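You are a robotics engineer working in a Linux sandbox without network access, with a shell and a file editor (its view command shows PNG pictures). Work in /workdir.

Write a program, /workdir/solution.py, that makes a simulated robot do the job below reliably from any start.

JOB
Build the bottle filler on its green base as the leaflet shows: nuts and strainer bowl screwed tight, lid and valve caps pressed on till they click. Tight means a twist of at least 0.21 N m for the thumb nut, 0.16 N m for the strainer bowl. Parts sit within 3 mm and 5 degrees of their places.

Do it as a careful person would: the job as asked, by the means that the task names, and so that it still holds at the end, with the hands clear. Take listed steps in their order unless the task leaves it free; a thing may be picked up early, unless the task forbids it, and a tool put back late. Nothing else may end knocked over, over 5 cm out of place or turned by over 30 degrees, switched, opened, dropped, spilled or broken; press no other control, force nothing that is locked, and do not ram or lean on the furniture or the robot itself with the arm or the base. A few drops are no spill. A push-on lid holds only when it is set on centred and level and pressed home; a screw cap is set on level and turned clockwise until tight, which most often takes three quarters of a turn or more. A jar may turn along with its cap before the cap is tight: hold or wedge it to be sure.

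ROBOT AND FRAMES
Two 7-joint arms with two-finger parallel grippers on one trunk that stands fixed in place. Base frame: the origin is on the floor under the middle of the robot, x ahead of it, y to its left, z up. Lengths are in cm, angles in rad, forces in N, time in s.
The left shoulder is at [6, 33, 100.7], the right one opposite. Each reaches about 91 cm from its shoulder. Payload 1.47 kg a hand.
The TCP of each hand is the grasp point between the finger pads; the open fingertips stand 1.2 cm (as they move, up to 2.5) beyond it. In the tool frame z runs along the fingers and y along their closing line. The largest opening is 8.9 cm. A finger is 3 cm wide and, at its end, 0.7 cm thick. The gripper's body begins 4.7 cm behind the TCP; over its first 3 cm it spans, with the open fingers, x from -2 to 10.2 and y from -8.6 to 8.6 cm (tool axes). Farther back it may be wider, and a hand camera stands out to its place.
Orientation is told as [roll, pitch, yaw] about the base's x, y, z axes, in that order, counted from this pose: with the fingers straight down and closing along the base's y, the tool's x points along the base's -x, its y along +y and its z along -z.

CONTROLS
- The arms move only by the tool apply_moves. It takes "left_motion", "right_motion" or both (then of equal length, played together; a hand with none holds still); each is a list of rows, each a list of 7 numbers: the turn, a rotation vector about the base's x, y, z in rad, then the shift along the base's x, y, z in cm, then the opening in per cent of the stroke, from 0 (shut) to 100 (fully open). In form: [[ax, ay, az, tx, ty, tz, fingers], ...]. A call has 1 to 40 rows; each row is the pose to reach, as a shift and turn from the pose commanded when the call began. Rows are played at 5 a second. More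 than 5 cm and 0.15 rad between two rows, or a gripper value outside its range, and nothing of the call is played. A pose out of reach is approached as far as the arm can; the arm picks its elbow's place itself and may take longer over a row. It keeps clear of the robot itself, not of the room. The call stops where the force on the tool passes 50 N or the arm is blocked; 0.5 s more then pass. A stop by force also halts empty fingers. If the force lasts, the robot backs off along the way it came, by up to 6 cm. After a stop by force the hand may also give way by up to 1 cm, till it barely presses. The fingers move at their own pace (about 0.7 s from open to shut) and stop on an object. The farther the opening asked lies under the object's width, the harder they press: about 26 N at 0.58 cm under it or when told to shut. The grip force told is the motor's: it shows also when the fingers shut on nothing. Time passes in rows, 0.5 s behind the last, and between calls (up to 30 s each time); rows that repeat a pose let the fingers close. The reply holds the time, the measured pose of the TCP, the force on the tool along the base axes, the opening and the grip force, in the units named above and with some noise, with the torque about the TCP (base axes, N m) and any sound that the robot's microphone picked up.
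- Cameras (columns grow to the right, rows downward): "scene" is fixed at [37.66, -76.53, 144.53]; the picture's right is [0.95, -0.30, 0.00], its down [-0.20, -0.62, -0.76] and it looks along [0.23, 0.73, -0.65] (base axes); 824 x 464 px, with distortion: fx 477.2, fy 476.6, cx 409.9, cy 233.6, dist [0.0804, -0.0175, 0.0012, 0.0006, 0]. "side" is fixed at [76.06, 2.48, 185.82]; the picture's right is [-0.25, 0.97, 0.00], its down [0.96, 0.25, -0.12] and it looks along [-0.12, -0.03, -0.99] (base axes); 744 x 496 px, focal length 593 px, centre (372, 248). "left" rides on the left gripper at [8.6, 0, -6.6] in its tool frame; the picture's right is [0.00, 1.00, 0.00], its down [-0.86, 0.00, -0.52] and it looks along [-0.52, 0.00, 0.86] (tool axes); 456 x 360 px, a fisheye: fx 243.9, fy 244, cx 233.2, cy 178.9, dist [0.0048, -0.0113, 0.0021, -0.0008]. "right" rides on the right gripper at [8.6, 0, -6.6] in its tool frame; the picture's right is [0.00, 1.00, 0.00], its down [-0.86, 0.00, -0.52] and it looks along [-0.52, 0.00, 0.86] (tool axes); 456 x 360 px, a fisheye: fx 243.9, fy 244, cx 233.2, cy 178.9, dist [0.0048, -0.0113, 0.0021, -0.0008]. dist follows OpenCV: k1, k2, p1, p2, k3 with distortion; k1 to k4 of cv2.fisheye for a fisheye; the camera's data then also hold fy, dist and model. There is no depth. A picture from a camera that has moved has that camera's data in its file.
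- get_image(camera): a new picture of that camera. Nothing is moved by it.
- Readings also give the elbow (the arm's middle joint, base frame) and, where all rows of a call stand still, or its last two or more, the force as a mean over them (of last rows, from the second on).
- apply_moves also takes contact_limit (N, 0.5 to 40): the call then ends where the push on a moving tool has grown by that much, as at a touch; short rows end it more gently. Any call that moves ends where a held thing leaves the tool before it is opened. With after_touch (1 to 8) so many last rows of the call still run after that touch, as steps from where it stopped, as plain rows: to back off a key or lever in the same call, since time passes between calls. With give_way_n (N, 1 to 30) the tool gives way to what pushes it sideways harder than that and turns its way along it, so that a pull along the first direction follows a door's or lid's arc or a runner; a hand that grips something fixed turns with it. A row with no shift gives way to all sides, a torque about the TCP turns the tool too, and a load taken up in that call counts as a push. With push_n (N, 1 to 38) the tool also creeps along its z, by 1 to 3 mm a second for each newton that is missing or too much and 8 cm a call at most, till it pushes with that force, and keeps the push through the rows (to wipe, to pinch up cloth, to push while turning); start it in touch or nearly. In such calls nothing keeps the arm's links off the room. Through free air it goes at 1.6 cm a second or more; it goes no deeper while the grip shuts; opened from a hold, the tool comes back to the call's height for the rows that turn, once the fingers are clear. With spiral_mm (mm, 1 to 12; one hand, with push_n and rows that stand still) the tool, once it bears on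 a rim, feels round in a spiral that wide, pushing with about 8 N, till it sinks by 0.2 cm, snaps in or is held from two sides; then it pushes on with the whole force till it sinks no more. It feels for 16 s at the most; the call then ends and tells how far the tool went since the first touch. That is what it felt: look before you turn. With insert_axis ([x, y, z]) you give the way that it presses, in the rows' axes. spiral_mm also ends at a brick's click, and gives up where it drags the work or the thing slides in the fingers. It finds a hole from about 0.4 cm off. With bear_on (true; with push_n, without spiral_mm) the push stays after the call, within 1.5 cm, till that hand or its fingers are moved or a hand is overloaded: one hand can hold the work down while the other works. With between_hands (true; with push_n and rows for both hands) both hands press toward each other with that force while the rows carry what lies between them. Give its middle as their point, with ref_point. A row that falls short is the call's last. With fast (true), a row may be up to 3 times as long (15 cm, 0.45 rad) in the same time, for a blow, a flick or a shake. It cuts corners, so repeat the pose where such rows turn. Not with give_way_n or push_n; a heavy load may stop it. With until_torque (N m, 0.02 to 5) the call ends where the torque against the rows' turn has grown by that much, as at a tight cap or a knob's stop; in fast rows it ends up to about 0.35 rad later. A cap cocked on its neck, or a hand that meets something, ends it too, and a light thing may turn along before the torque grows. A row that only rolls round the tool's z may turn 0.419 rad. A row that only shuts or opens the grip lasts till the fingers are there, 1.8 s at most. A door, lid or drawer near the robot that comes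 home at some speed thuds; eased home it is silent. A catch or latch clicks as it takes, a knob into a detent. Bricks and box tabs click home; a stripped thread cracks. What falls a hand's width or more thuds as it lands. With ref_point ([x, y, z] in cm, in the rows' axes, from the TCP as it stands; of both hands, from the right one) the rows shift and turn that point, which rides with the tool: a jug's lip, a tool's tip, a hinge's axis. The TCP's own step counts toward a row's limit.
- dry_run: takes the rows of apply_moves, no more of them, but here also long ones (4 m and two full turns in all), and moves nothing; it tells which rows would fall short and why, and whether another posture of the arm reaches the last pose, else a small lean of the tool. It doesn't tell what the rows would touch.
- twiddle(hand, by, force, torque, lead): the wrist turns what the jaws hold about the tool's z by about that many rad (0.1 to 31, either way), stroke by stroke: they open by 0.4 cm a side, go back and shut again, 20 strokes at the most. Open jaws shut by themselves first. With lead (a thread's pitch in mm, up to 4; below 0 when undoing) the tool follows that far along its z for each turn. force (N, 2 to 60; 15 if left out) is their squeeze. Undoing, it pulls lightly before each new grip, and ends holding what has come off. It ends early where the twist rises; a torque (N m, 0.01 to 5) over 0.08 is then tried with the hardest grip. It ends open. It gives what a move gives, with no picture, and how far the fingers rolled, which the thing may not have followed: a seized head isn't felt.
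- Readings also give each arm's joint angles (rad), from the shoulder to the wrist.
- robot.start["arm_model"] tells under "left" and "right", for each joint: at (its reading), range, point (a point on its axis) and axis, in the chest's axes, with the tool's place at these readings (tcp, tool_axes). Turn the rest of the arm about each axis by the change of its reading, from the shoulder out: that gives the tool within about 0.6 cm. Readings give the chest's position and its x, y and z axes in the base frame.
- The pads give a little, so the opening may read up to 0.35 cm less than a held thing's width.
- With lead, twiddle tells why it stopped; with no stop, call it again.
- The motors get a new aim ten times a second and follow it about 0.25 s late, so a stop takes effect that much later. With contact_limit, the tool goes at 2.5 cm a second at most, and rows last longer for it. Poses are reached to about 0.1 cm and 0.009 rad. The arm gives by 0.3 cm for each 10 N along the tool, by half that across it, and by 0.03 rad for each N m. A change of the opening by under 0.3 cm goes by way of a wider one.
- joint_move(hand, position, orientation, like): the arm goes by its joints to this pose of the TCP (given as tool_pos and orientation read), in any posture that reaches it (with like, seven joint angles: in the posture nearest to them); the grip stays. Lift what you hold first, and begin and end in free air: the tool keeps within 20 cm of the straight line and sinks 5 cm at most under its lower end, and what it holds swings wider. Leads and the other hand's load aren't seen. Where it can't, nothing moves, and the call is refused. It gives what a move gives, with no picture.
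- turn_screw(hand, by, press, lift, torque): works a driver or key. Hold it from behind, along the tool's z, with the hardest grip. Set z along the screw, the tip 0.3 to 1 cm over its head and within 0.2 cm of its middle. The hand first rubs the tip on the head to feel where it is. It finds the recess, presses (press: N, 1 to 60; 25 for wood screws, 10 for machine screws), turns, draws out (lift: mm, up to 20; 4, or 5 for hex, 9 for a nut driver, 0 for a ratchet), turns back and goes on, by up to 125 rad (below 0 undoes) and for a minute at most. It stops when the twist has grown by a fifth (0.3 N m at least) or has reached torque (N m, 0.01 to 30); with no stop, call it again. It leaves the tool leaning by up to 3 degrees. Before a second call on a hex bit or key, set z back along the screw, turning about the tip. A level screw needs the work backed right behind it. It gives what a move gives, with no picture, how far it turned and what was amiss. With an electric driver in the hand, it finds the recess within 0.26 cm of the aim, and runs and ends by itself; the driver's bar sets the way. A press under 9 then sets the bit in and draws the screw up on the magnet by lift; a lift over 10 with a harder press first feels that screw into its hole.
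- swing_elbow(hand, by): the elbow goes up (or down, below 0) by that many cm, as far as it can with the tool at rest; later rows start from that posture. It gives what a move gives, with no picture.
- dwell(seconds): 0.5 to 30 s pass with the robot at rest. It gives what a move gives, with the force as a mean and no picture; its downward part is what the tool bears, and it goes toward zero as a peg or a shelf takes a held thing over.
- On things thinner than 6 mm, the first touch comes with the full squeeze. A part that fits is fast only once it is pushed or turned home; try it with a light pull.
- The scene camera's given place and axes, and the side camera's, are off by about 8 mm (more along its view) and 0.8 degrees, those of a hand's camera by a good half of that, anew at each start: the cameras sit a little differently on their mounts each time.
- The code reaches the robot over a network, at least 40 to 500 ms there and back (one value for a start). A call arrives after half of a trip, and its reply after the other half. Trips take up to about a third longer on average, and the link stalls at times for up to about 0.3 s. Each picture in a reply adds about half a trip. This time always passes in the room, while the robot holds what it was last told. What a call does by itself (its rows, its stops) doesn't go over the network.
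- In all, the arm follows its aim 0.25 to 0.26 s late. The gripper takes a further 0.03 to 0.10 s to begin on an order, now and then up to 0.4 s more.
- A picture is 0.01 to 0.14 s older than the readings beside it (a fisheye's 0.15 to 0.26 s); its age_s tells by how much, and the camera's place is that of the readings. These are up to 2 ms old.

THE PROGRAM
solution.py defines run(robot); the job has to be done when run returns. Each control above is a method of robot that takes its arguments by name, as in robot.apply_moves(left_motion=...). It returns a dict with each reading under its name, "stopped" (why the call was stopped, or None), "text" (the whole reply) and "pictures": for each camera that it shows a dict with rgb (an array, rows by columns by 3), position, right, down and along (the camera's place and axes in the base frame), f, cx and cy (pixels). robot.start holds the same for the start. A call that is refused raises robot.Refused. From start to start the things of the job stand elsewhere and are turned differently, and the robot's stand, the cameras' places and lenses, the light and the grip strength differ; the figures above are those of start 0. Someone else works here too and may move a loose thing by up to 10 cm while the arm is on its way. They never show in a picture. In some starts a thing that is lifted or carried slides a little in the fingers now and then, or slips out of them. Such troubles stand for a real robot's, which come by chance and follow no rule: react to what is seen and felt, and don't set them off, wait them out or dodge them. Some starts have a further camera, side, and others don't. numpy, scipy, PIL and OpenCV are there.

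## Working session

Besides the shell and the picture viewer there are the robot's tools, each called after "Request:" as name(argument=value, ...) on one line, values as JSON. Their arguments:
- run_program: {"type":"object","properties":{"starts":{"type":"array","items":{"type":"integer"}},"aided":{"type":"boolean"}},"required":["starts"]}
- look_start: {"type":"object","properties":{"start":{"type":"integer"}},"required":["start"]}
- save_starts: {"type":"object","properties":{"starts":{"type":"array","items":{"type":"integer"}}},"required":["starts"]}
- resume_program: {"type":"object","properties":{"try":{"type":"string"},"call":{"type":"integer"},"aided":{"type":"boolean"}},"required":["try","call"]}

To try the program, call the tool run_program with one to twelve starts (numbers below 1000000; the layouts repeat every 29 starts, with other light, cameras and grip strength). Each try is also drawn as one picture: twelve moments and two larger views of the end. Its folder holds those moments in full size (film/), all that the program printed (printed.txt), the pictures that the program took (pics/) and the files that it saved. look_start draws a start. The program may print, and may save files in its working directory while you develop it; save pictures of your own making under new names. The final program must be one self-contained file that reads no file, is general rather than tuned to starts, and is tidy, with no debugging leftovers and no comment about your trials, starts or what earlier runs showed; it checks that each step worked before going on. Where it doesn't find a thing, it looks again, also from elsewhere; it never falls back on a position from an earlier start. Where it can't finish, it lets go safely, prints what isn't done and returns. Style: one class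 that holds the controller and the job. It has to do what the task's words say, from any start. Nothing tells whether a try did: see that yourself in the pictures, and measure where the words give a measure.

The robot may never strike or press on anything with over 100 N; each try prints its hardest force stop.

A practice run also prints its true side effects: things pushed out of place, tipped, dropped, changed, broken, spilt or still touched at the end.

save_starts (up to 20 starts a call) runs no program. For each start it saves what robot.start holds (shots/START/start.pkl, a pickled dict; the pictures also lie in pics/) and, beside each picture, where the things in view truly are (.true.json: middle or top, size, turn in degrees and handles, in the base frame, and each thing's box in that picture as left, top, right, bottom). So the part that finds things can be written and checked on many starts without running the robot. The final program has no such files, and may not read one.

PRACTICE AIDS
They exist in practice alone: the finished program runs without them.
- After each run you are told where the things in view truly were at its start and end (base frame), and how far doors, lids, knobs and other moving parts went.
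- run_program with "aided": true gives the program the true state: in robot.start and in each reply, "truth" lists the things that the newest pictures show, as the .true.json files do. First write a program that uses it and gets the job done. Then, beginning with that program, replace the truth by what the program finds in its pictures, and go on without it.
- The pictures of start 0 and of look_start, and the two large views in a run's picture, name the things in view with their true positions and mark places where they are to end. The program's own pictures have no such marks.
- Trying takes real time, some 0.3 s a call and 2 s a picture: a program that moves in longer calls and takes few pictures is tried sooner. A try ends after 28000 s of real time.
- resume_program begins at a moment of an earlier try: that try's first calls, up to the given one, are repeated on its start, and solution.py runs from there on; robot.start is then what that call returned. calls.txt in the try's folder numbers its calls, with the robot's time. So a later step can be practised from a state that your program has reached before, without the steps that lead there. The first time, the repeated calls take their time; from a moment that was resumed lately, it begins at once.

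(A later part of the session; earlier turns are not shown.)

```bash
cd /workdir && wc -l src/*.py && cat src/a_head.py
```

```text
   333 src/a_head.py
   506 src/b_see.py
   414 src/c_move.py
   527 src/d_job.py
   141 src/z_dev.py
  1921 total
"""Builds the bottle filler on its green base, in the order of the leaflet.

The hand cameras are calibrated on the base. Parts are found by their colour and
measured by fitting their edges: on the bench, in the fingers and once in place.
Lengths are in cm; yaw, tilt and lean are in degrees.
"""
import re
from functools import lru_cache, partial
from itertools import chain
from types import SimpleNamespace as Record

import cv2
import numpy as np
from scipy.ndimage import gaussian_filter1d
from scipy.optimize import least_squares
from scipy.spatial.transform import Rotation
from scipy.special import ndtr

HANDS = ("left", "right")
UP = np.array([0.0, 0.0, 1.0])
FINGERS_DOWN = np.diag([-1.0, 1.0, -1.0])
FLIPS = ((1, 1, 1), (1, -1, -1), (-1, -1, 1), (-1, 1, -1))
WRIST = (0.0, 0.0, -24.7)
STROKE = 8.9
SPREAD = 1.0
FRONT = 50.5
LANES = (57.5, 60.0, 62.5)
BESIDE = [(x, 0) for x in (-6.5, -8, -9, -10, -11, -12.5)] + [(x, y * side) for side in (1, -1) for x, y in (
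    (-9, 5), (-10.5, 5), (0, 8), (0, 11), (-3, 11), (0, 16), (-5, 16), (-5, 21), (-5, 27))]
WALL = 60.0
TRIALS = [(0.25 * x, 0.2 * y, 0) for x, y in ((0, 0), (1, 0), (-1, 0), (0, 1), (0, -1), (2, 0), (-2, 0),
                                              (1, 1), (-1, -1), (1, -1), (-1, 1))]
SHOULDERS = {"left": (6.0, 33.0, 0.0), "right": (6.0, -33.0, 0.0)}


def other_hand(hand):
    return HANDS[1 - HANDS.index(hand)]


def frame(position=(0, 0, 0), turn=(0, 0, 0)):
    """A pose from a position and turns about x, y and z."""
    pose = np.eye(4)
    pose[:3, :3] = Rotation.from_euler("xyz", turn, degrees=True).as_matrix()
    pose[:3, 3] = position
    return pose


def tool_frame(position, yaw, tilt=0.0, roll=0.0):
    """A hand's pose. With a tilt above 0 the fingers point toward the camera's side."""
    pose = frame(position, (roll, tilt, yaw))
    pose[:3, :3] = pose[:3, :3] @ FINGERS_DOWN
    return pose


def tool_angles(pose):
    roll, tilt, yaw = Rotation.from_matrix(pose[:3, :3] @ FINGERS_DOWN).as_euler("xyz", degrees=True)
    return np.array([yaw % 360, tilt, roll])


def nudge(step):
    """A pose from a shift and a rotation vector."""
    pose = np.eye(4)
    pose[:3, :3] = Rotation.from_rotvec(np.array(step[3:6], float)).as_matrix()
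    pose[:3, 3] = step[:3]
    return pose


def shifted(pose, by):
    pose = pose.copy()
    pose[:3, 3] += by
    return pose


def place(pose, points):
    points = np.asarray(points)
    return (points.reshape(-1, 3) @ pose[:3, :3].T + pose[:3, 3]).reshape(points.shape)


def inverse(pose):
    return np.linalg.inv(pose)


def yaw_of(pose):
    return np.degrees(np.arctan2(pose[1, 0], pose[0, 0]))


def lean_of(pose):
    return np.degrees(np.arccos(np.clip(pose[2, 2], -1, 1)))


def box(hx, hy, z0, z1, x=0.0, y=0.0):
    """A solid: middle, half sizes and whether it is round."""
    return x, y, (z0 + z1) / 2, hx, hy, (z1 - z0) / 2, False


def drum(radius, z0, z1, x=0.0, y=0.0):
    return x, y, (z0 + z1) / 2, radius, radius, (z1 - z0) / 2, True


def line(start, end, spacing=0.4):
    """Points along an edge, each with the edge's direction."""
    start, end = np.array(start, float), np.array(end, float)
    length = np.linalg.norm(end - start)
    count = max(2, int(length / spacing))
    points = start + (end - start) * ((np.arange(count) + 1) / (count + 1))[:, None]
    return np.hstack([points, np.tile((end - start) / length, (count, 1))])


def ring(radius, z, x=0.0, y=0.0, spacing=0.22):
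    angle = np.linspace(0, 2 * np.pi, max(8, int(2 * np.pi * radius / spacing)), endpoint=False)
    cos, sin, zero = np.cos(angle), np.sin(angle), 0 * angle
    return np.column_stack([x + radius * cos, y + radius * sin, z + zero, -sin, cos, zero])


def oblong(hx, hy, z, x=0.0, y=0.0, spacing=0.4):
    corners = [(x + a * hx, y + b * hy, z) for a, b in ((1, 1), (-1, 1), (-1, -1), (1, -1))]
    return np.vstack([line(corners[i - 1], corners[i], spacing) for i in range(4)])


def outline(solid, z, grow=0.0, spacing=1.0):
    x, y, _, hx, hy, _, is_round = solid
    if is_round:
        return ring(hx + grow, z, x, y, spacing)[:, :3]
    corners = [(x + a * (hx + grow), y + b * (hy + grow), z) for a in (-1, 1) for b in (-1, 1)]
    return np.vstack([corners, oblong(hx + grow, hy + grow, z, x, y, spacing)[:, :3]])


def skin(solid, spacing=1.2, grow=0.0):
    """Points on a solid's surface."""
    x, y, z, _, _, hz, _ = solid
    hz = max(hz + grow, 0.0)
    levels = np.linspace(z - hz, z + hz, 2 + int(2 * hz / spacing))
    return np.vstack([outline(solid, level, grow, spacing) for level in levels] + [[x, y, z - hz], [x, y, z + hz]])


@lru_cache(maxsize=None)
def hull(solid):
    return np.vstack([outline(solid, solid[2] + side * solid[5], 0.1, 2.0) for side in (-1, 1)])


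def distance(solids, points):
    """How far each point lies outside the nearest solid; below 0 inside."""
    offset = np.abs(points[..., None, :] - solids[:, :3])
    radius = solids[:, 3] * solids[:, 6]
    ex, ey = offset[..., 0] - solids[:, 3] + radius, offset[..., 1] - solids[:, 4] + radius
    flat = np.hypot(np.maximum(ex, 0), np.maximum(ey, 0)) + np.minimum(np.maximum(ex, ey), 0) - radius
    high = offset[..., 2] - solids[:, 5]
    return (np.hypot(np.maximum(flat, 0), np.maximum(high, 0)) + np.minimum(np.maximum(flat, high), 0)).min(-1)


def blocked(solids, eye, points, grow):
    """The share of the way from each point to the eye that lies behind a solid; 0 where the way is free."""
    ray = (eye - points)[:, None] + 1e-9
    start = points[:, None] - solids[:, :3]
    half = solids[:, 3:6] + grow
    first, second = (-half - start) / ray, (half - start) / ray
    enter, leave = np.minimum(first, second).max(-1), np.maximum(first, second).min(-1)
    a = (ray[..., :2] ** 2).sum(-1)
    b = (ray[..., :2] * start[..., :2]).sum(-1)
    root = np.sqrt(np.maximum(b * b - a * ((start[..., :2] ** 2).sum(-1) - half[:, 0] ** 2), 0))
    is_round = solids[:, 6] > 0
    enter = np.where(is_round, np.maximum(enter, (-b - root) / a), enter)
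    leave = np.where(is_round, np.minimum(leave, (-b + root) / a), leave)
    return np.where((leave > np.maximum(enter, 0)) & (enter < 1), leave, 0).max(1)


def shell(solids):
    """Points spread evenly over the outside of some solids, each with its outward direction."""
    solids = np.array(solids, float)
    low, high = (solids[:, :3] - solids[:, 3:6]).min(0), (solids[:, :3] + solids[:, 3:6]).max(0)
    points = np.random.default_rng(0).uniform(low - 0.1, high + 0.1, (20000, 3))
    points = points[np.abs(distance(solids, points) - 0.05) < 0.05]
    slopes = distance(solids, points[:, None] + 0.01 * np.eye(3)) - distance(solids, points)[:, None]
    return np.hstack([points, slopes / 0.01])


def fingertip(opening):
    """How far the fingertips stand beyond the TCP: the fingers swing on links."""
    return np.sqrt(5.5 ** 2 - (opening / 2 - 0.9) ** 2) - 3.0


def hand_solids(opening):
    """The fingers, body and camera of a hand, in its tool frame."""
    tip, inner = fingertip(opening), opening / 2
    solids = []
    for side in (-1, 1):
        solids += [box(1.55, 0.37, tip - 4.0, tip, y=side * (inner + 0.37)),
                   box(1.0, 0.35, tip - 4.0, tip - 1.1, y=side * (inner + 1.0)),
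                   box(1.5, 0.95, tip - 7.0, tip - 4.0, y=side * (inner + 1.0)),
                   box(0.9, 0.8, tip - 7.0, tip - 4.6, y=side * (inner + 2.5)),
                   box(0.8, 0.8, tip - 8.0, tip - 5.8, y=side * (inner + 3.9))]
    return solids + [box(2.7, 5.2, -9.0, -4.7, x=0.3), box(3.6, 5.0, -15.0, -9.0), drum(4.4, -28.0, -15.0),
                     box(1.3, 2.0, -12.0, -8.3, x=-4.3), box(1.9, 1.7, -10.0, -6.3, x=9.3)]


@lru_cache(maxsize=None)
def hand_shape(opening):
    solids = hand_solids(opening)
    return np.array(solids, float), np.vstack([skin(solid, 0.6 if solid[4] < 0.5 else 2.0) for solid in solids])


def between(start, end, pace, turn=0.13):
    """Evenly spaced tool poses up to end. The yaw never passes 0, where the wrist has its stop."""
    angles = tool_angles(start), tool_angles(end)
    shift = end[:3, 3] - start[:3, 3]
    count = int(max(np.linalg.norm(shift) / pace, np.radians(np.abs(angles[1] - angles[0]).sum()) / turn)) + 1
    return [tool_frame(start[:3, 3] + share * shift, *(angles[0] + share * (angles[1] - angles[0])))
            for share in np.arange(1, count + 1) / count]


def step_to(start, end):
    """The rotation vector and the shift, along the base's axes, from one pose to another."""
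    return np.r_[Rotation.from_matrix(end[:3, :3] @ start[:3, :3].T).as_rotvec(), end[:3, 3] - start[:3, 3]]


def stepped(pose, step):
    return shifted(frame(pose[:3, 3]) @ nudge([0, 0, 0, *step[:3]]) @ frame(-pose[:3, 3]) @ pose, step[3:])


def top_grasp(width, low, tilt):
    """A tool pose whose pads, shut to this width, span the z axis with their low corner at the given height."""
    pose, tip = tool_frame((0, 0, 0), 0, tilt), fingertip(width)
    across, *corners = place(pose, [(-0.8 * np.clip(tilt / 30, -1, 1), 0, tip), (-1.5, 0, tip), (1.5, 0, tip)])
    return shifted(pose, (-across[0], 0, low - min(corner[2] for corner in corners)))


def side_grasp(width, low, tilt, height, past):
    """A tool pose whose pads reach only so far past the z axis: about this height on it, but not below low."""
    pose, side = tool_frame((0, 0, 0), 0, tilt), -np.sign(tilt)
    pad = place(pose, np.mgrid[-1.5:1.6:0.25, 0:1, -2.5:0.1:0.25].reshape(3, -1).T + UP * fingertip(width))
    beyond = side * pad[:, 0] - (side * pad[:, 0]).max() + past
    level = max(height - pad[beyond > 0, 2].mean(), low - pad[:, 2].min())
    return shifted(pose, (side * beyond[0] - pad[0, 0], 0, level))


def way_out(tool):
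    """The steepest direction in which open fingers come off what they stand round."""
    out = UP - tool[2, 1] * tool[:3, 1]
    return out / np.linalg.norm(out)


def kind(name, colour, solids, edges, walls=(), patch=None, turns=(0,), leans=(0,), grip=(None, None)):
    """A sort of thing, with its origin under its middle and its length along y.

    edges and walls (radius, from, to) are what a camera sees of it; patch is the solid that shows its
    colour; turns are the yaws at which it looks the same (None: all) and leans those at which it can
    be let go. grip is the width that the fingers span, on the first solid, and the height that they
    have to stay above to build it in.
    """
    patch = patch or solids[0]
    spacing, slack = max(0.8, max(patch[3:6]) / 6), max(0.2, patch[3] / 12, patch[4] / 40)
    points = np.vstack([skin(solid, 1.5 * spacing) for solid in solids])
    halo = np.array([outline(patch, patch[2] + side * patch[5], slack + 0.5, spacing) for side in (-1, 1)])
    return Record(name=name, colour=colour, solids=np.array(solids, float), edges=np.vstack(edges), walls=walls,
                  skin=points, middle=(points.max(0) + points.min(0)) / 2, half=np.ptp(points, axis=0) / 2,
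                  height=points[:, 2].max(), shell=shell(solids), core=skin(patch, spacing, -slack), halo=halo,
                  turns=turns, leans=leans, width=grip[0], hold_above=grip[1])


def resting(sort, lean):
    """The pose of a thing that rests at this lean on the plane z = 0."""
    pose = frame(turn=(0, lean, 0))
    if sort is LEAFLET:
        return shifted(pose, 0.6 * UP)
    return shifted(pose, (-place(pose, sort.core)[:, 0].mean(), 0, -place(pose, sort.skin)[:, 2].min()))


def new_thing(sort, pose, sunk=0.0):
    """sunk is how deep it stands in its holder; trace, its edges as the camera saw them when it was gripped;
    missed, once it isn't where it was last seen, says near what point and in which seats to look for it."""
    return Record(kind=sort, pose=pose, sunk=sunk, missed=None, built=sort.width is None, trace=None)


def new_seat(pose, depth=0.0, slack=0.5, drop=0.0, tray=False, snaps=False, screw=None):
    """Where a thing is to be let go. depth is how far it goes in, slack how high it may stop and still be in,
    and drop how far it sinks from there by itself. In a tray, one end may catch on the rim. screw holds the
    torque, the pitch and the length of a thread. A seat without depth is a spot on the bench."""
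    return Record(pose=pose, depth=depth, slack=slack, drop=drop, tray=tray, snaps=snaps, screw=screw)


SOCKETS = (13.5, -13.5)
STATIONS = (-9.0, -3.5, 2.0)
INLET = 7.75
PLATE = 1.0

BASE = kind("base", "green",
            [box(4.5, 17, 0, PLATE), box(3.4, 8.45, PLATE, 1.55, y=-3.5)]
            + [box(1.8, 1.8, PLATE, 4.2, y=y) for y in SOCKETS],
            [oblong(4.47, 16.97, 0.88, spacing=0.6), oblong(0.83, 2.83, PLATE, -2.18, 8.4, 0.3),
             oblong(3.37, 8.46, 1.48, y=-3.5, spacing=0.8), oblong(3.04, 8.03, 1.41, y=-3.5, spacing=0.8)]
            + [oblong(half, half, z, y=y) for y in SOCKETS for half, z in ((1.79, 4.07), (1.39, 4.17))]
            + [ring(0.33, PLATE, x, y) for x in (-3.51, 3.51) for y in (-16.09, 16.09)])
LEAFLET = kind("leaflet", "paper", [box(14.9, 20.8, -0.4, 0, x=14.9)], [oblong(14.9, 20.8, 0, x=14.9, spacing=0.8)],
               leans=(-60,))
RACK = kind("rack", "brown", [box(2.0, 7.4, 0, 7.0), box(2.0, 4.9, 0, 3.8, y=12.3)],
            [oblong(2.0, 7.4, 7.0), oblong(2.0, 4.9, 3.8, y=12.3)] + [ring(1.27, 8.3, y=y) for y in (-4.8, 0, 4.8)])
PAN = kind("drip pan", "orange", [box(2.8, 7.8, 0, 1.8)],
           [oblong(2.8, 7.83, 1.65), oblong(2.52, 7.52, 1.7, spacing=0.6)], turns=(0, 180), grip=(5.6, 0.85))
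NEST = kind("bottle nest", "dark", [box(2.4, 7.4, 0, 2.8)],
            [oblong(2.39, 7.38, 2.72), oblong(2.39, 7.38, 0.03)]
            + [ring(1.7, 2.8, y=y, spacing=0.35) for y in (-5.5, 0, 5.5)], turns=(0, 180), grip=(4.8, 1.7))
BOTTLE = kind("bottle", "pale", [drum(1.5, 0, 5.4), drum(1.15, 5.4, 6.6), drum(0.92, 6.6, 8.2)],
              [ring(1.44, 0.15), ring(1.49, 3.05), ring(1.5, 5.1), ring(0.9, 8.2)],
              walls=[(1.5, 0.4, 5.2), (0.92, 7.0, 8.1)], turns=None, leans=(0, 90), grip=(3.0, 3.0))
COLUMN = kind("column", "steel", [box(1.25, 1.25, 0, 13), drum(0.4, 13, 17)],
              [oblong(1.23, 1.23, 12.95, spacing=0.25), ring(0.36, 16.9)]
              + [line((x, y, 0), (x, y, 13), 0.6) for x in (-1.23, 1.23) for y in (-1.23, 1.23)],
              walls=[(0.4, 13.2, 16.8)], turns=(0, 90, 180, 270), leans=(0, 90), grip=(2.5, 10.6))
MANIFOLD = kind("manifold", "white", [box(1.8, 15.5, 0, 2.55), drum(0.85, 2.55, 3.8, y=INLET)],
                [oblong(1.82, 15.52, 2.52, spacing=0.6), ring(0.56, 3.75, y=INLET), ring(0.85, 3.7, y=INLET)]
                + [ring(0.55, 2.55, y=y) for y in SOCKETS] + [ring(1.02, 2.55, y=y) for y in STATIONS],
                patch=box(1.8, 15.5, 2.3, 2.55), leans=(0, 90, 180, 270), grip=(3.6, 0.35))
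NUT = kind("thumb nut", "dark", [drum(1.52, 0.62, 1.7), drum(0.92, 0, 0.62)],
           [ring(1.48, 1.58), ring(0.36, 1.66), ring(1.52, 0.66), ring(0.92, 0.02), ring(0.46, 0.02)],
           walls=[(1.52, 0.7, 1.5)], turns=None, leans=(0, 90, 180), grip=(3.05, 0.3))
BOWL = kind("strainer bowl", "pale", [drum(2.6, 1.4, 5.9), drum(1.9, 0, 1.4)],
            [ring(2.6, 5.85), ring(2.38, 5.9), ring(2.52, 1.42), ring(1.9, 0.05)], walls=[(2.6, 1.8, 5.7)],
            turns=None, leans=(0, 90, 180), grip=(5.2, 2.4))
STRAINER = kind("strainer", "orange", [drum(2.2, 0, 3.8)], [ring(2.17, 3.72), ring(1.87, 3.78), ring(2.2, 3.15)],
                walls=[(2.15, 0.4, 3.4)], patch=drum(2.2, 3.5, 3.8), turns=None, leans=(0, 90, 180),
                grip=(4.4, 2.7))
LID = kind("lid", "blue", [drum(2.87, 0, 1.3), drum(0.6, 1.3, 3.6)],
           [ring(2.85, 1.22), ring(2.87, 0.03), ring(0.31, 3.6), ring(0.75, 1.3)],
           walls=[(2.87, 0.1, 1.1), (0.56, 1.6, 3.4)], turns=None, leans=(0, 50, 90, 136), grip=(5.74, 0.25))
SPOUT = kind("spout", "brass", [drum(1.3, 6.0, 7.4), drum(0.5, 7.4, 8.6), drum(0.9, 3.2, 6.0), drum(0.4, 0, 3.2)],
             [ring(1.26, 7.33), ring(0.47, 8.45), ring(1.3, 6.05)], walls=[(1.3, 6.1, 7.2), (0.5, 7.5, 8.4)],
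             turns=None, leans=(0, 81.5), grip=(2.6, 6.25))
CAP = kind("valve cap", "red", [drum(1.48, 0.6, 2.0), drum(1.1, 0, 0.6)],
           [ring(1.46, 1.8), ring(1.46, 0.65), ring(1.05, 0.02), ring(0.52, 0.02)], walls=[(1.47, 0.7, 1.7)],
           turns=None, leans=(0, 90, 180), grip=(2.95, 0.5))

LOOSE = [(PAN, 1), (NEST, 1), (MANIFOLD, 1), (BOWL, 1), (LID, 1), (STRAINER, 1), (BOTTLE, 3), (NUT, 2), (CAP, 3)]
RACK_SLOTS = [(COLUMN, (0, y, 0.6), 3.2) for y in (9.8, 15.0)] + [(SPOUT, (0, y, 1.0), 6.0) for y in (-4.8, 0, 4.8)]
```

```bash
cd /workdir && cat src/c_move.py
```

```text
    # ---------------------------------------------------------------- reach and clearance

    def spare_reach(self, hand, pose):
        """How much farther from the shoulder the arm could hold this pose."""
        wrist = place(pose, WRIST) - self.shoulder[hand]
        along = wrist @ pose[:3, 2]
        return 64.9 - np.hypot(along, np.sqrt(wrist @ wrist - along ** 2) - 7.6)

    def wrist_room(self, hand, pose):
        """How far the wrist is, in rad, from its stop and from lying straight, where it would flip over."""
        wrist = place(pose, WRIST) - self.shoulder[hand]
        out = wrist * (1, 1, 0)
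        out -= (out @ pose[:3, 2]) * pose[:3, 2]
        wrist -= 7.6 * out / np.linalg.norm(out)
        span = np.linalg.norm(wrist)
        dip = np.arccos(min(1.0, (span ** 2 + 347) / (70.2 * span))) + 0.22 - np.arcsin(wrist[2] / span)
        tool = frame(turn=np.degrees([0, dip, np.arctan2(wrist[1], wrist[0])])).T @ pose
        return min(0.3 * abs(tool[1, 2]) - tool[2, 2], 2.95 - abs(np.arctan2(tool[0, 1], tool[0, 0])))

    def within_reach(self, hand, pose, spare):
        inward = (self.shoulder[hand] - pose[:3, 3]) * (1, 1, 0)
        inward /= np.linalg.norm(inward)
        for _ in range(4):
            lack = spare - self.spare_reach(hand, pose)
            if lack <= 0:
                break
            pose = shifted(pose, inward * lack)
        return pose

    @staticmethod
    def bounds(things):
        """The middles and the half sizes of upright boxes round the things, as columns."""
        poses = np.array([thing.pose for thing in things]).reshape(-1, 4, 4)
        sizes = np.array([(thing.kind.middle, thing.kind.half) for thing in things]).reshape(-1, 2, 3, 1)
        return poses[:, :3, :3] @ sizes[:, 0] + poses[:, :3, 3:], np.abs(poses[:, :3, :3]) @ sizes[:, 1]

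    def gaps(self, pose, solids, points, skip=None, within=3.0):
        """The distances from a body at this pose to the bench and its wall, and to each thing near it."""
        points, back = pose[:3, :3] @ points.T + pose[:3, 3:], inverse(pose)
        low, high = points.min(1), points.max(1)
        gaps = [min(low[2] - self.bench, WALL - high[1])]
        things = [thing for thing in self.things if thing is not skip]
        middles, halves = self.bounds(things)
        halves += within
        overlaps = ((middles + halves)[..., 0] > low) & ((middles - halves)[..., 0] < high)
        for index in np.flatnonzero(overlaps.all(1)):
            thing, near = things[index], (np.abs(points - middles[index]) < halves[index]).all(0)
            if near.any():
                local = (points[:, near].T - thing.pose[:3, 3]) @ thing.pose[:3, :3]
                gap = distance(thing.kind.solids, local).min()
                if gap < within:
                    gap = min(gap, distance(solids, place(back @ thing.pose, thing.kind.skin)).min())
                gaps.append(gap)
        return np.array(gaps)

    def clearance(self, hand, pose, load=None):
        """How near the hand, and its load, would come to anything at this pose. A load may shift in the
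        fingers, so it needs more room than the hand."""
        if load is None:
            return self.gaps(pose, *hand_shape(self.opening[hand])).min()
        thing = load.thing
        gap = self.gaps(pose, *hand_shape(thing.kind.width), thing).min()
        return min(max(gap, 3 * gap - 2), self.gaps(pose @ load.grip, thing.kind.solids, thing.kind.skin, thing).min())

    # ---------------------------------------------------------------- moving

    def call(self, control, **arguments):
        """Calls the robot and keeps track of what the hand holds."""
        reply = self.reading = getattr(self.robot, control)(**arguments)
        self.snapped |= bool(re.search(r"heard:.*(snap|click)", reply["text"]))
        if self.held:
            hand, thing = self.held.hand, self.held.thing
            thing.pose = self.measured(hand) @ self.held.grip
            if "left the tool" in reply["text"] or reply[hand + "_grip_width"] < self.held.width - 0.5:
                self.lose_held()
        return reply

    def lose_held(self):
        held, self.held = self.held, None
        print("The", held.thing.kind.name, "slipped out of the fingers.")
        self.note("slipped", held.thing)
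        held.thing.missed = Record(near=held.thing.pose[:2, 3], seats=[held.origin, held.seat])
        held.thing.pose, held.thing.trace = held.origin.pose, None
        self.lose_aim(held.hand)
        self.grip(held.hand, held.width + SPREAD)
        self.rise(held.hand, 4.0)

    @staticmethod
    def miss(thing):
        thing.missed = Record(near=thing.pose[:2, 3], seats=[new_seat(thing.pose, thing.sunk)])

    def lose_aim(self, hand):
        self.aim[hand], self.samples[hand] = self.measured(hand), 1

    def mind_elbow(self, hand, poses):
        """Near the wall the left elbow may swing out into it, so it is lifted back every few rows.
        Says how many of these rows may be played at once."""
        if hand == "right" or len(poses) < 5 or max(place(pose, WRIST)[1] for pose in poses) < WALL - 24:
            return len(poses)
        if self.reading["left_elbow"][1] > WALL - 18:
            self.note("elbow", self.reading["left_elbow"], self.measured(hand))
            self.call("swing_elbow", hand=hand, by=10)
            self.note("elbow", self.reading["left_elbow"], self.measured(hand), self.reading["left_joint angles"])
        return int(np.clip((WALL - 8 - self.reading["left_elbow"][1]) / 2, 3, len(poses)))

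    def play(self, hand, poses, **options):
        """Plays the poses as rows. Says whether they were played to their end with nothing lost."""
        while poses:
            count, held = 22 if options else self.mind_elbow(hand, poses[:22]), self.held
            part, poses = poses[:count], poses[count:]
            rows = [[*step_to(self.aim[hand], pose).tolist(), 100 * self.opening[hand] / STROKE] for pose in part]
            reply = self.call("apply_moves", **{hand + "_motion": rows}, **options)
            if reply["stopped"] or "out of reach" in reply["text"] or held is not self.held:
                self.lose_aim(hand)
                return False
            self.aim[hand] = part[-1]
        return True

    def settle(self, hand, pose):
        """Comes to rest at a pose nearby, and learns from the reading what pose is really commanded."""
        if not self.play(hand, between(self.aim[hand], pose, 1.0) + [pose]):
            return False
        self.samples[hand] = min(self.samples[hand] + 1, 5)
        self.aim[hand] = stepped(pose, step_to(pose, self.measured(hand)) / self.samples[hand])
        return True

    def grip(self, hand, opening):
        self.opening[hand] = round(float(np.clip(opening, 0, STROKE)), 2)
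        self.play(hand, [self.aim[hand]] * 2)

    def lower(self, hand, pose, force, pace=0.4):
        """Goes straight to the pose until it meets something. Says whether the way was free."""
        return self.play(hand, between(self.aim[hand], pose, pace) + [pose], contact_limit=force)

    def rise(self, hand, by):
        """Goes straight up, or with an empty hand along its fingers' way out. Where the arm is too short for
        that, an empty hand leans; else it stops lower."""
        start = self.aim[hand]
        yaw, tilt, roll = tool_angles(start)
        out, leans = (UP, [0]) if self.held else (way_out(start), range(0, 22, 3))
        goals = [tool_frame(start[:3, 3] + out * by, yaw, tilt + lean, roll) for lean in leans]
        goals += [shifted(start, out * less) for less in np.arange(by, 0, -0.2)]
        goal = next((goal for goal in goals if self.spare_reach(hand, goal) > 0.3), start)
        return self.play(hand, between(start, goal, 1.2) + [goal])

    def drop_risk(self, thing, points):
        """A measure of the harm if the thing fell from these points: the higher, the farther it bounces,
        most of all off other things; and it is lost past the bench's edge or behind the base."""
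        middles, halves = self.bounds([other for other in self.things if other is not thing])
        over = (np.abs(points[..., None, :2] - middles[:, :2, 0]) < halves[:, :2, 0] + 1.5).all(-1).any(-1)
        x, y, z = np.moveaxis(points, -1, 0)
        bounce = 1 + 0.28 * (z - self.bench)
        past_edge, behind = ndtr((FRONT + 1 - x) / bounce), ndtr((x - FRONT - 24) / bounce) * (y < 20)
        return (0.015 + 0.08 * over) * bounce + past_edge + 0.5 * behind

    def ways(self, hand, start, goal, spare, load):
        """Ways to the goal, as lists of corners, the cheapest first. A load is carried low for as long as it
        can be, and is raised beside its goal."""
        def corner(pose, at, level):
            return self.within_reach(hand, shifted(pose, np.append(at, level) - pose[:3, 3]), spare)

        here, there, ways = start[:2, 3], goal[:2, 3], [[]]
        for level in np.arange(min(start[2, 3], goal[2, 3]), self.bench + 44, 3.0):
            ends = (start, here, max(level, start[2, 3])), (goal, there, max(level, goal[2, 3]))
            over = [corner(*end) for end in ends]
            ways += [over[:1], over[1:], over]
            for aside in ((-6, 0), (-11, 0), (-20, 0), (6, 0), (0, 7), (0, -7)):
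                near = [corner(pose, at + aside, z) for pose, at, z in ends]
                ways += [[over[0], near[0], over[1]], [over[0], near[1], over[1]], [over[0], *near, over[1]],
                         [near[0], over[1]], near]
        for aside in BESIDE if load else ():
            beside = there + aside
            tops = [(corner(goal, beside, z), corner(goal, there, z)) for z in goal[2, 3] + np.array([0, 2, 4, 7])]
            for z in start[2, 3] + np.array([0, 1.6, 3.5, 6, 9]):
                low, lanes = corner(start, here, z), [corner(start, (x, here[1]), z) for x in LANES]
                for foot in (corner(pose, beside, z) for pose in (start, goal)):
                    bends = lanes + [corner(foot, (x, foot[1, 3]), z) for x in LANES]
                    leads = [[low]] + [[low, bend] for bend in bends]
                    ways += [[*lead, foot, *top] for lead in leads for top in tops]
        ways = [[start, *way, goal] for way in ways]
        corners = np.array([way + [goal] * (7 - len(way)) for way in ways])[..., :3, 3]
        legs = np.diff(corners, axis=1)
        lengths = np.linalg.norm(legs, axis=2)
        if load:
            first = corners[:, :-1] + place(start @ load.grip, load.thing.kind.middle) - start[:3, 3]
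            risks = [self.drop_risk(load.thing, first + share * legs) for share in np.arange(0.05, 1, 0.1)]
            lengths *= 1 + 20 * np.mean(risks, 0)
        costs = (lengths + 0.5 * (lengths > 0)).sum(1) + corners[..., 2].max(1) + 1000 * (corners[:, 1:, 0].min(1) < 38)
        return [ways[index] for index in np.argsort(costs)]

    def route(self, hand, start, goal, load, any_way=False):
        """The poses along the best way, or just any way, that is clear and within reach, or None."""
        spare = min(2.0, self.spare_reach(hand, start), self.spare_reach(hand, goal))
        room = min(0.2, self.wrist_room(hand, start), self.wrist_room(hand, goal)) - 0.05
        ends = [(pose[:3, 3], self.clearance(hand, pose, load)) for pose in (start, goal)]
        known = {}

        def is_clear(pose, margin):
            needed = min([margin] + [gap - 0.25 + 0.25 * np.linalg.norm(pose[:3, 3] - at) for at, gap in ends])
            return self.wrist_room(hand, pose) > room and self.clearance(hand, pose, load) > needed

        def leg_is_clear(a, b, margin):
            key = a.tobytes(), b.tobytes(), margin
            if key not in known:
                poses = [a] if a is b else between(a, b, min(1.5, 1.5 * margin), 0.07)
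                known[key] = all(is_clear(self.within_reach(hand, poses[index], spare), margin)
                                 for index in self.random.permutation(len(poses)))
            return known[key]

        ways = self.ways(hand, start, goal, spare, None if any_way else load)
        margins = (2.7, 2.0, 1.0, 0.6) if load else (2.0, 1.0, 0.6)
        if any_way:
            ways, margins = [ways[index] for index in self.random.permutation(len(ways))], margins[-1:]
        for margin in margins:
            for way in ways:
                if all(leg_is_clear(a, b, margin) for a, b in chain(zip(way, way), zip(way, way[1:]))):
                    path = [start]
                    for a, b in zip(way, way[1:]):
                        if np.abs(a - b).max() > 1e-6:
                            for pose in between(a, b, 3.0 if load else 4.4):
                                path += between(path[-1], self.within_reach(hand, pose, spare), 4.8, 0.148)
                            path.append(path[-1])
                    return path[1:]
        return None

    def travel(self, hand, goal):
        """Takes the empty hand to the goal, rising first if it is hemmed in. Says whether it got there."""
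        path = self.route(hand, self.aim[hand], goal, None)
        if path is None and self.clearance(hand, self.aim[hand]) < 2 and self.rise(hand, 3.0):
            path = self.route(hand, self.aim[hand], goal, None)
        return path is not None and self.play(hand, path) and self.settle(hand, goal)

    def rest_pose(self, hand):
        return tool_frame(self.shoulder[hand] * (1, 1.4, 0) + (51, 0, self.bench + 30), 180)

    def is_twisted(self, hand, limit):
        """Whether the wrist has flipped over, or the elbow has wandered so far from its place on top of the arm."""
        _, _, swivel, _, roll, bend, _ = self.reading[hand + "_joint angles"]
        return abs(swivel) > limit or abs(roll) > 2 or bend < 0

    def straighten(self, hand):
        """Goes to the rest pose by the joints, which brings the elbow back on top."""
        self.call("joint_move", hand=hand, position=self.rest_pose(hand)[:3, 3].tolist(),
                  orientation=[0, 0, np.pi], like=[0, 0.2, 0, 1.7, 0, 1.7, 0])
        self.lose_aim(hand)

    def park(self, hand):
        goal = self.rest_pose(hand)
        if np.linalg.norm(goal[:3, 3] - self.aim[hand][:3, 3]) < 3:
            return
        there = self.travel(hand, goal)
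        if not there:
            self.rise(hand, 3.0)
            self.travel(hand, self.within_reach(hand, tool_frame([*self.aim[hand][:2, 3], goal[2, 3]], 180), 6.0))
            if self.clearance(hand, shifted(self.aim[hand], -6 * UP)) < 2:
                raise RuntimeError(f"the {hand} hand can't get clear")
        if not there or self.is_twisted(hand, 0.4):
            self.straighten(hand)

    def take_over(self, hand, opening):
        """Clears the bench for one hand, and makes that hand ready."""
        self.park(other_hand(hand))
        if self.is_twisted(hand, 0.8):
            self.park(hand)
        self.opening[hand] = round(opening, 2)

    # ---------------------------------------------------------------- looking about

    def look_at(self, hand, target, yaw=180, away=34.0, slant=26, high=0.08, taken=()):
        """A picture of a point from the clear and reachable place that is nearest to a yaw and a tilt, and
        unlike those of the pictures taken; or None."""
        self.take_over(hand, STROKE)
        options = [(turn, tilt) for turn in range(90, 271, 30) for tilt in (15, 25, 35, 45, 55)]
        for turn, tilt in sorted(options, key=lambda option: abs(option[0] - yaw) + 2 * abs(option[1] - slant)):
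            pose = tool_frame((0, 0, 0), turn, tilt)
            eye = pose @ self.mount[hand]
            pose = shifted(pose, target - place(eye, (0, -high * away, away)))
            is_new = all(np.linalg.norm(step_to(view.told, pose)[:3]) > 0.3 for view in taken)
            at_ease = self.spare_reach(hand, pose) > 2 and self.wrist_room(hand, pose) > 0.22
            if is_new and at_ease and self.clearance(hand, pose) > 2.5 and self.travel(hand, pose):
                return self.look(hand)
        return None

    def look_round(self, target, away):
        """Pictures of a point from above and, at a slant, from three sides."""
        hand, views = "left" if target[1] > 0 else "right", []
        for yaw, slant, high in ((180, 25, 0.08), (90, 55, 0.25), (180, 55, 0.25), (270, 55, 0.25)):
            views += filter(None, [self.look_at(hand, target, yaw, away, slant, high, views)])
        return views

    def sweep(self, yaw):
        """Pictures that cover the bench."""
        views = []
        for hand, side, targets in (("left", 1, ((62, 34), (77, 28), (78, 4), (60, 2))),
                                    ("right", -1, ((62, -40), (66, -22), (78, -6)))):
            views += [self.look_at(hand, np.array([x, y, self.bench]), 180 + side * (yaw - 180)) for x, y in targets]
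        return [view for view in views if view]

    def search(self, views, wanted):
        """Finds things in the views, and sweeps the bench from other sides for those that don't show."""
        for yaw in (None, 120, 240, 180):
            if yaw:
                views[:] = self.sweep(yaw)
            lacking = [sort.name for sort, count in wanted if not self.find(views, sort, count)]
            if not lacking:
                return
        raise RuntimeError("can't find the " + ", ".join(lacking))

    def fill_rack(self):
        rack = self.all_of(RACK)[0]
        self.things += [new_thing(sort, rack.pose @ frame(at), sunk) for sort, at, sunk in RACK_SLOTS]

    def close_views(self, higher):
        """Pictures of the base from near by, with both hands and from all sides."""
        views = []
        for hand, side in (("right", -1), ("left", 1)):
            self.take_over(hand, STROKE)
            for x, y, z, yaw, tilt in ((0, 11, 16, -90, 30), (0, 7, 13, -10, 25), (-4.5, 7, 14, 60, 0),
                                       (-6.5, 5, 16, 120, -20)):
                at = place(self.base.pose, (x - higher, side * y, z + higher))
                if self.travel(hand, tool_frame(at, 180 + side * yaw, tilt)):
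                    views.append(self.look(hand))
        return views

    def survey(self):
        """Calibrates the cameras and finds everything on the bench."""
        for hand in HANDS:
            self.straighten(hand)
        views, close = self.sweep(180), []
        self.search(views, [(BASE, 1), (RACK, 1)])
        self.base = self.all_of(BASE)[0]
        self.fill_rack()
        for higher in (0, 2, 4):
            close += self.close_views(higher)
            before, calibrated = self.arm_error, self.calibrate(views + close)
            for hand in HANDS:
                self.aim[hand] = shifted(self.aim[hand], self.arm_error[hand] - before[hand])
            if calibrated:
                break
        else:
            raise RuntimeError("can't calibrate the cameras")
        self.things = [self.base]
        self.search(views, [(LEAFLET, 1), (RACK, 1)])
        self.fill_rack()
        self.search(views, LOOSE)

    def take_stock(self, view):
        """Marks the loose things that this view doesn't show where they were."""
        for thing in self.things:
            if not thing.built and not thing.missed:
                share = self.colour_share(view, thing, thing.pose)
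                if share is not None and share < 0.2 and self.confirm([view], thing) is None:
                    self.note("missed", thing, share)
                    self.miss(thing)

    def confirm(self, views, thing, by_edges_alone=0.68):
        """The fit of a thing near where it is thought to be, if edges and colour bear it out."""
        result = self.fit_shifted(views, thing)
        shares = [self.colour_share(view, thing, result.pose) for view in views]
        share = max((share for share in shares if share is not None), default=0.0)
        self.note("confirm", thing, result, share)
        return result if result.agree > (0.52 if share > 0.35 else by_edges_alone) else None

    def find_in_seats(self, views, thing):
        """The fits of a missed thing in those holders where it may be and where the views show it."""
        found = []
        for seat in thing.missed.seats:
            sunken = new_thing(thing.kind, shifted(seat.pose, -seat.drop * UP), seat.depth + seat.drop)
            result = self.confirm(views, sunken, 1.0) if seat.depth else None
            if result and np.linalg.norm(result.pose[:2, 3] - seat.pose[:2, 3]) < 1.2:
                found.append(Record(pose=result.pose, sunk=sunken.sunk, worth=result.agree + 0.15,
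                                    sure=result.agree > 0.7))
        return found

    def look_near(self, thing, at, away):
        """Looks for a missed thing round a point. Gives its likeliest pose, if any, and says if that is sure."""
        views = self.look_round(np.array([np.clip(at[0], FRONT + 5, FRONT + 30), at[1], self.bench + 2]), away)
        for view in views:
            self.take_stock(view)
        self.note("CASE", thing, len(views))
        self.checkpoint()
        return self.best_find(views, thing, at) if views else None

    def best_find(self, views, thing, at):
        found = self.find_in_seats(views, thing)
        if not any(find.sure for find in found):
            found += self.find_anyhow(views, thing)
        for find in found:
            find.middle = place(find.pose, thing.kind.middle)[:2]
            find.sure &= np.linalg.norm(find.middle - at) < 9
        return max(found, key=lambda find: find.worth, default=None)

    def look_for(self, thing):
        """Looks for a missed thing round where it was, then farther and farther off. What shows only faintly,
        or at the edge of the pictures, is looked at again from near by."""
        places = [(x, y) for x in (59, 79) for y in (-40, -14, 12, 36)]
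        for at in [thing.missed.near] + sorted(places, key=lambda at: np.linalg.norm(at - thing.missed.near)):
            found = self.look_near(thing, at, 27.0)
            for away in (22.0, 31.0):
                if found and not found.sure:
                    before, found = found, self.look_near(thing, found.middle, away)
                    if found and np.linalg.norm(found.middle - before.middle) < 0.7:
                        found.sure = True
            if found and found.sure:
                thing.pose, thing.sunk, thing.missed = found.pose, found.sunk, None
                return
        raise RuntimeError("can't find the " + thing.kind.name)

    def find_missed(self):
        while any(thing.missed for thing in self.things):
            thing = next(thing for thing in self.things if thing.missed)
            self.look_for(thing)
            self.note("found", thing)
```

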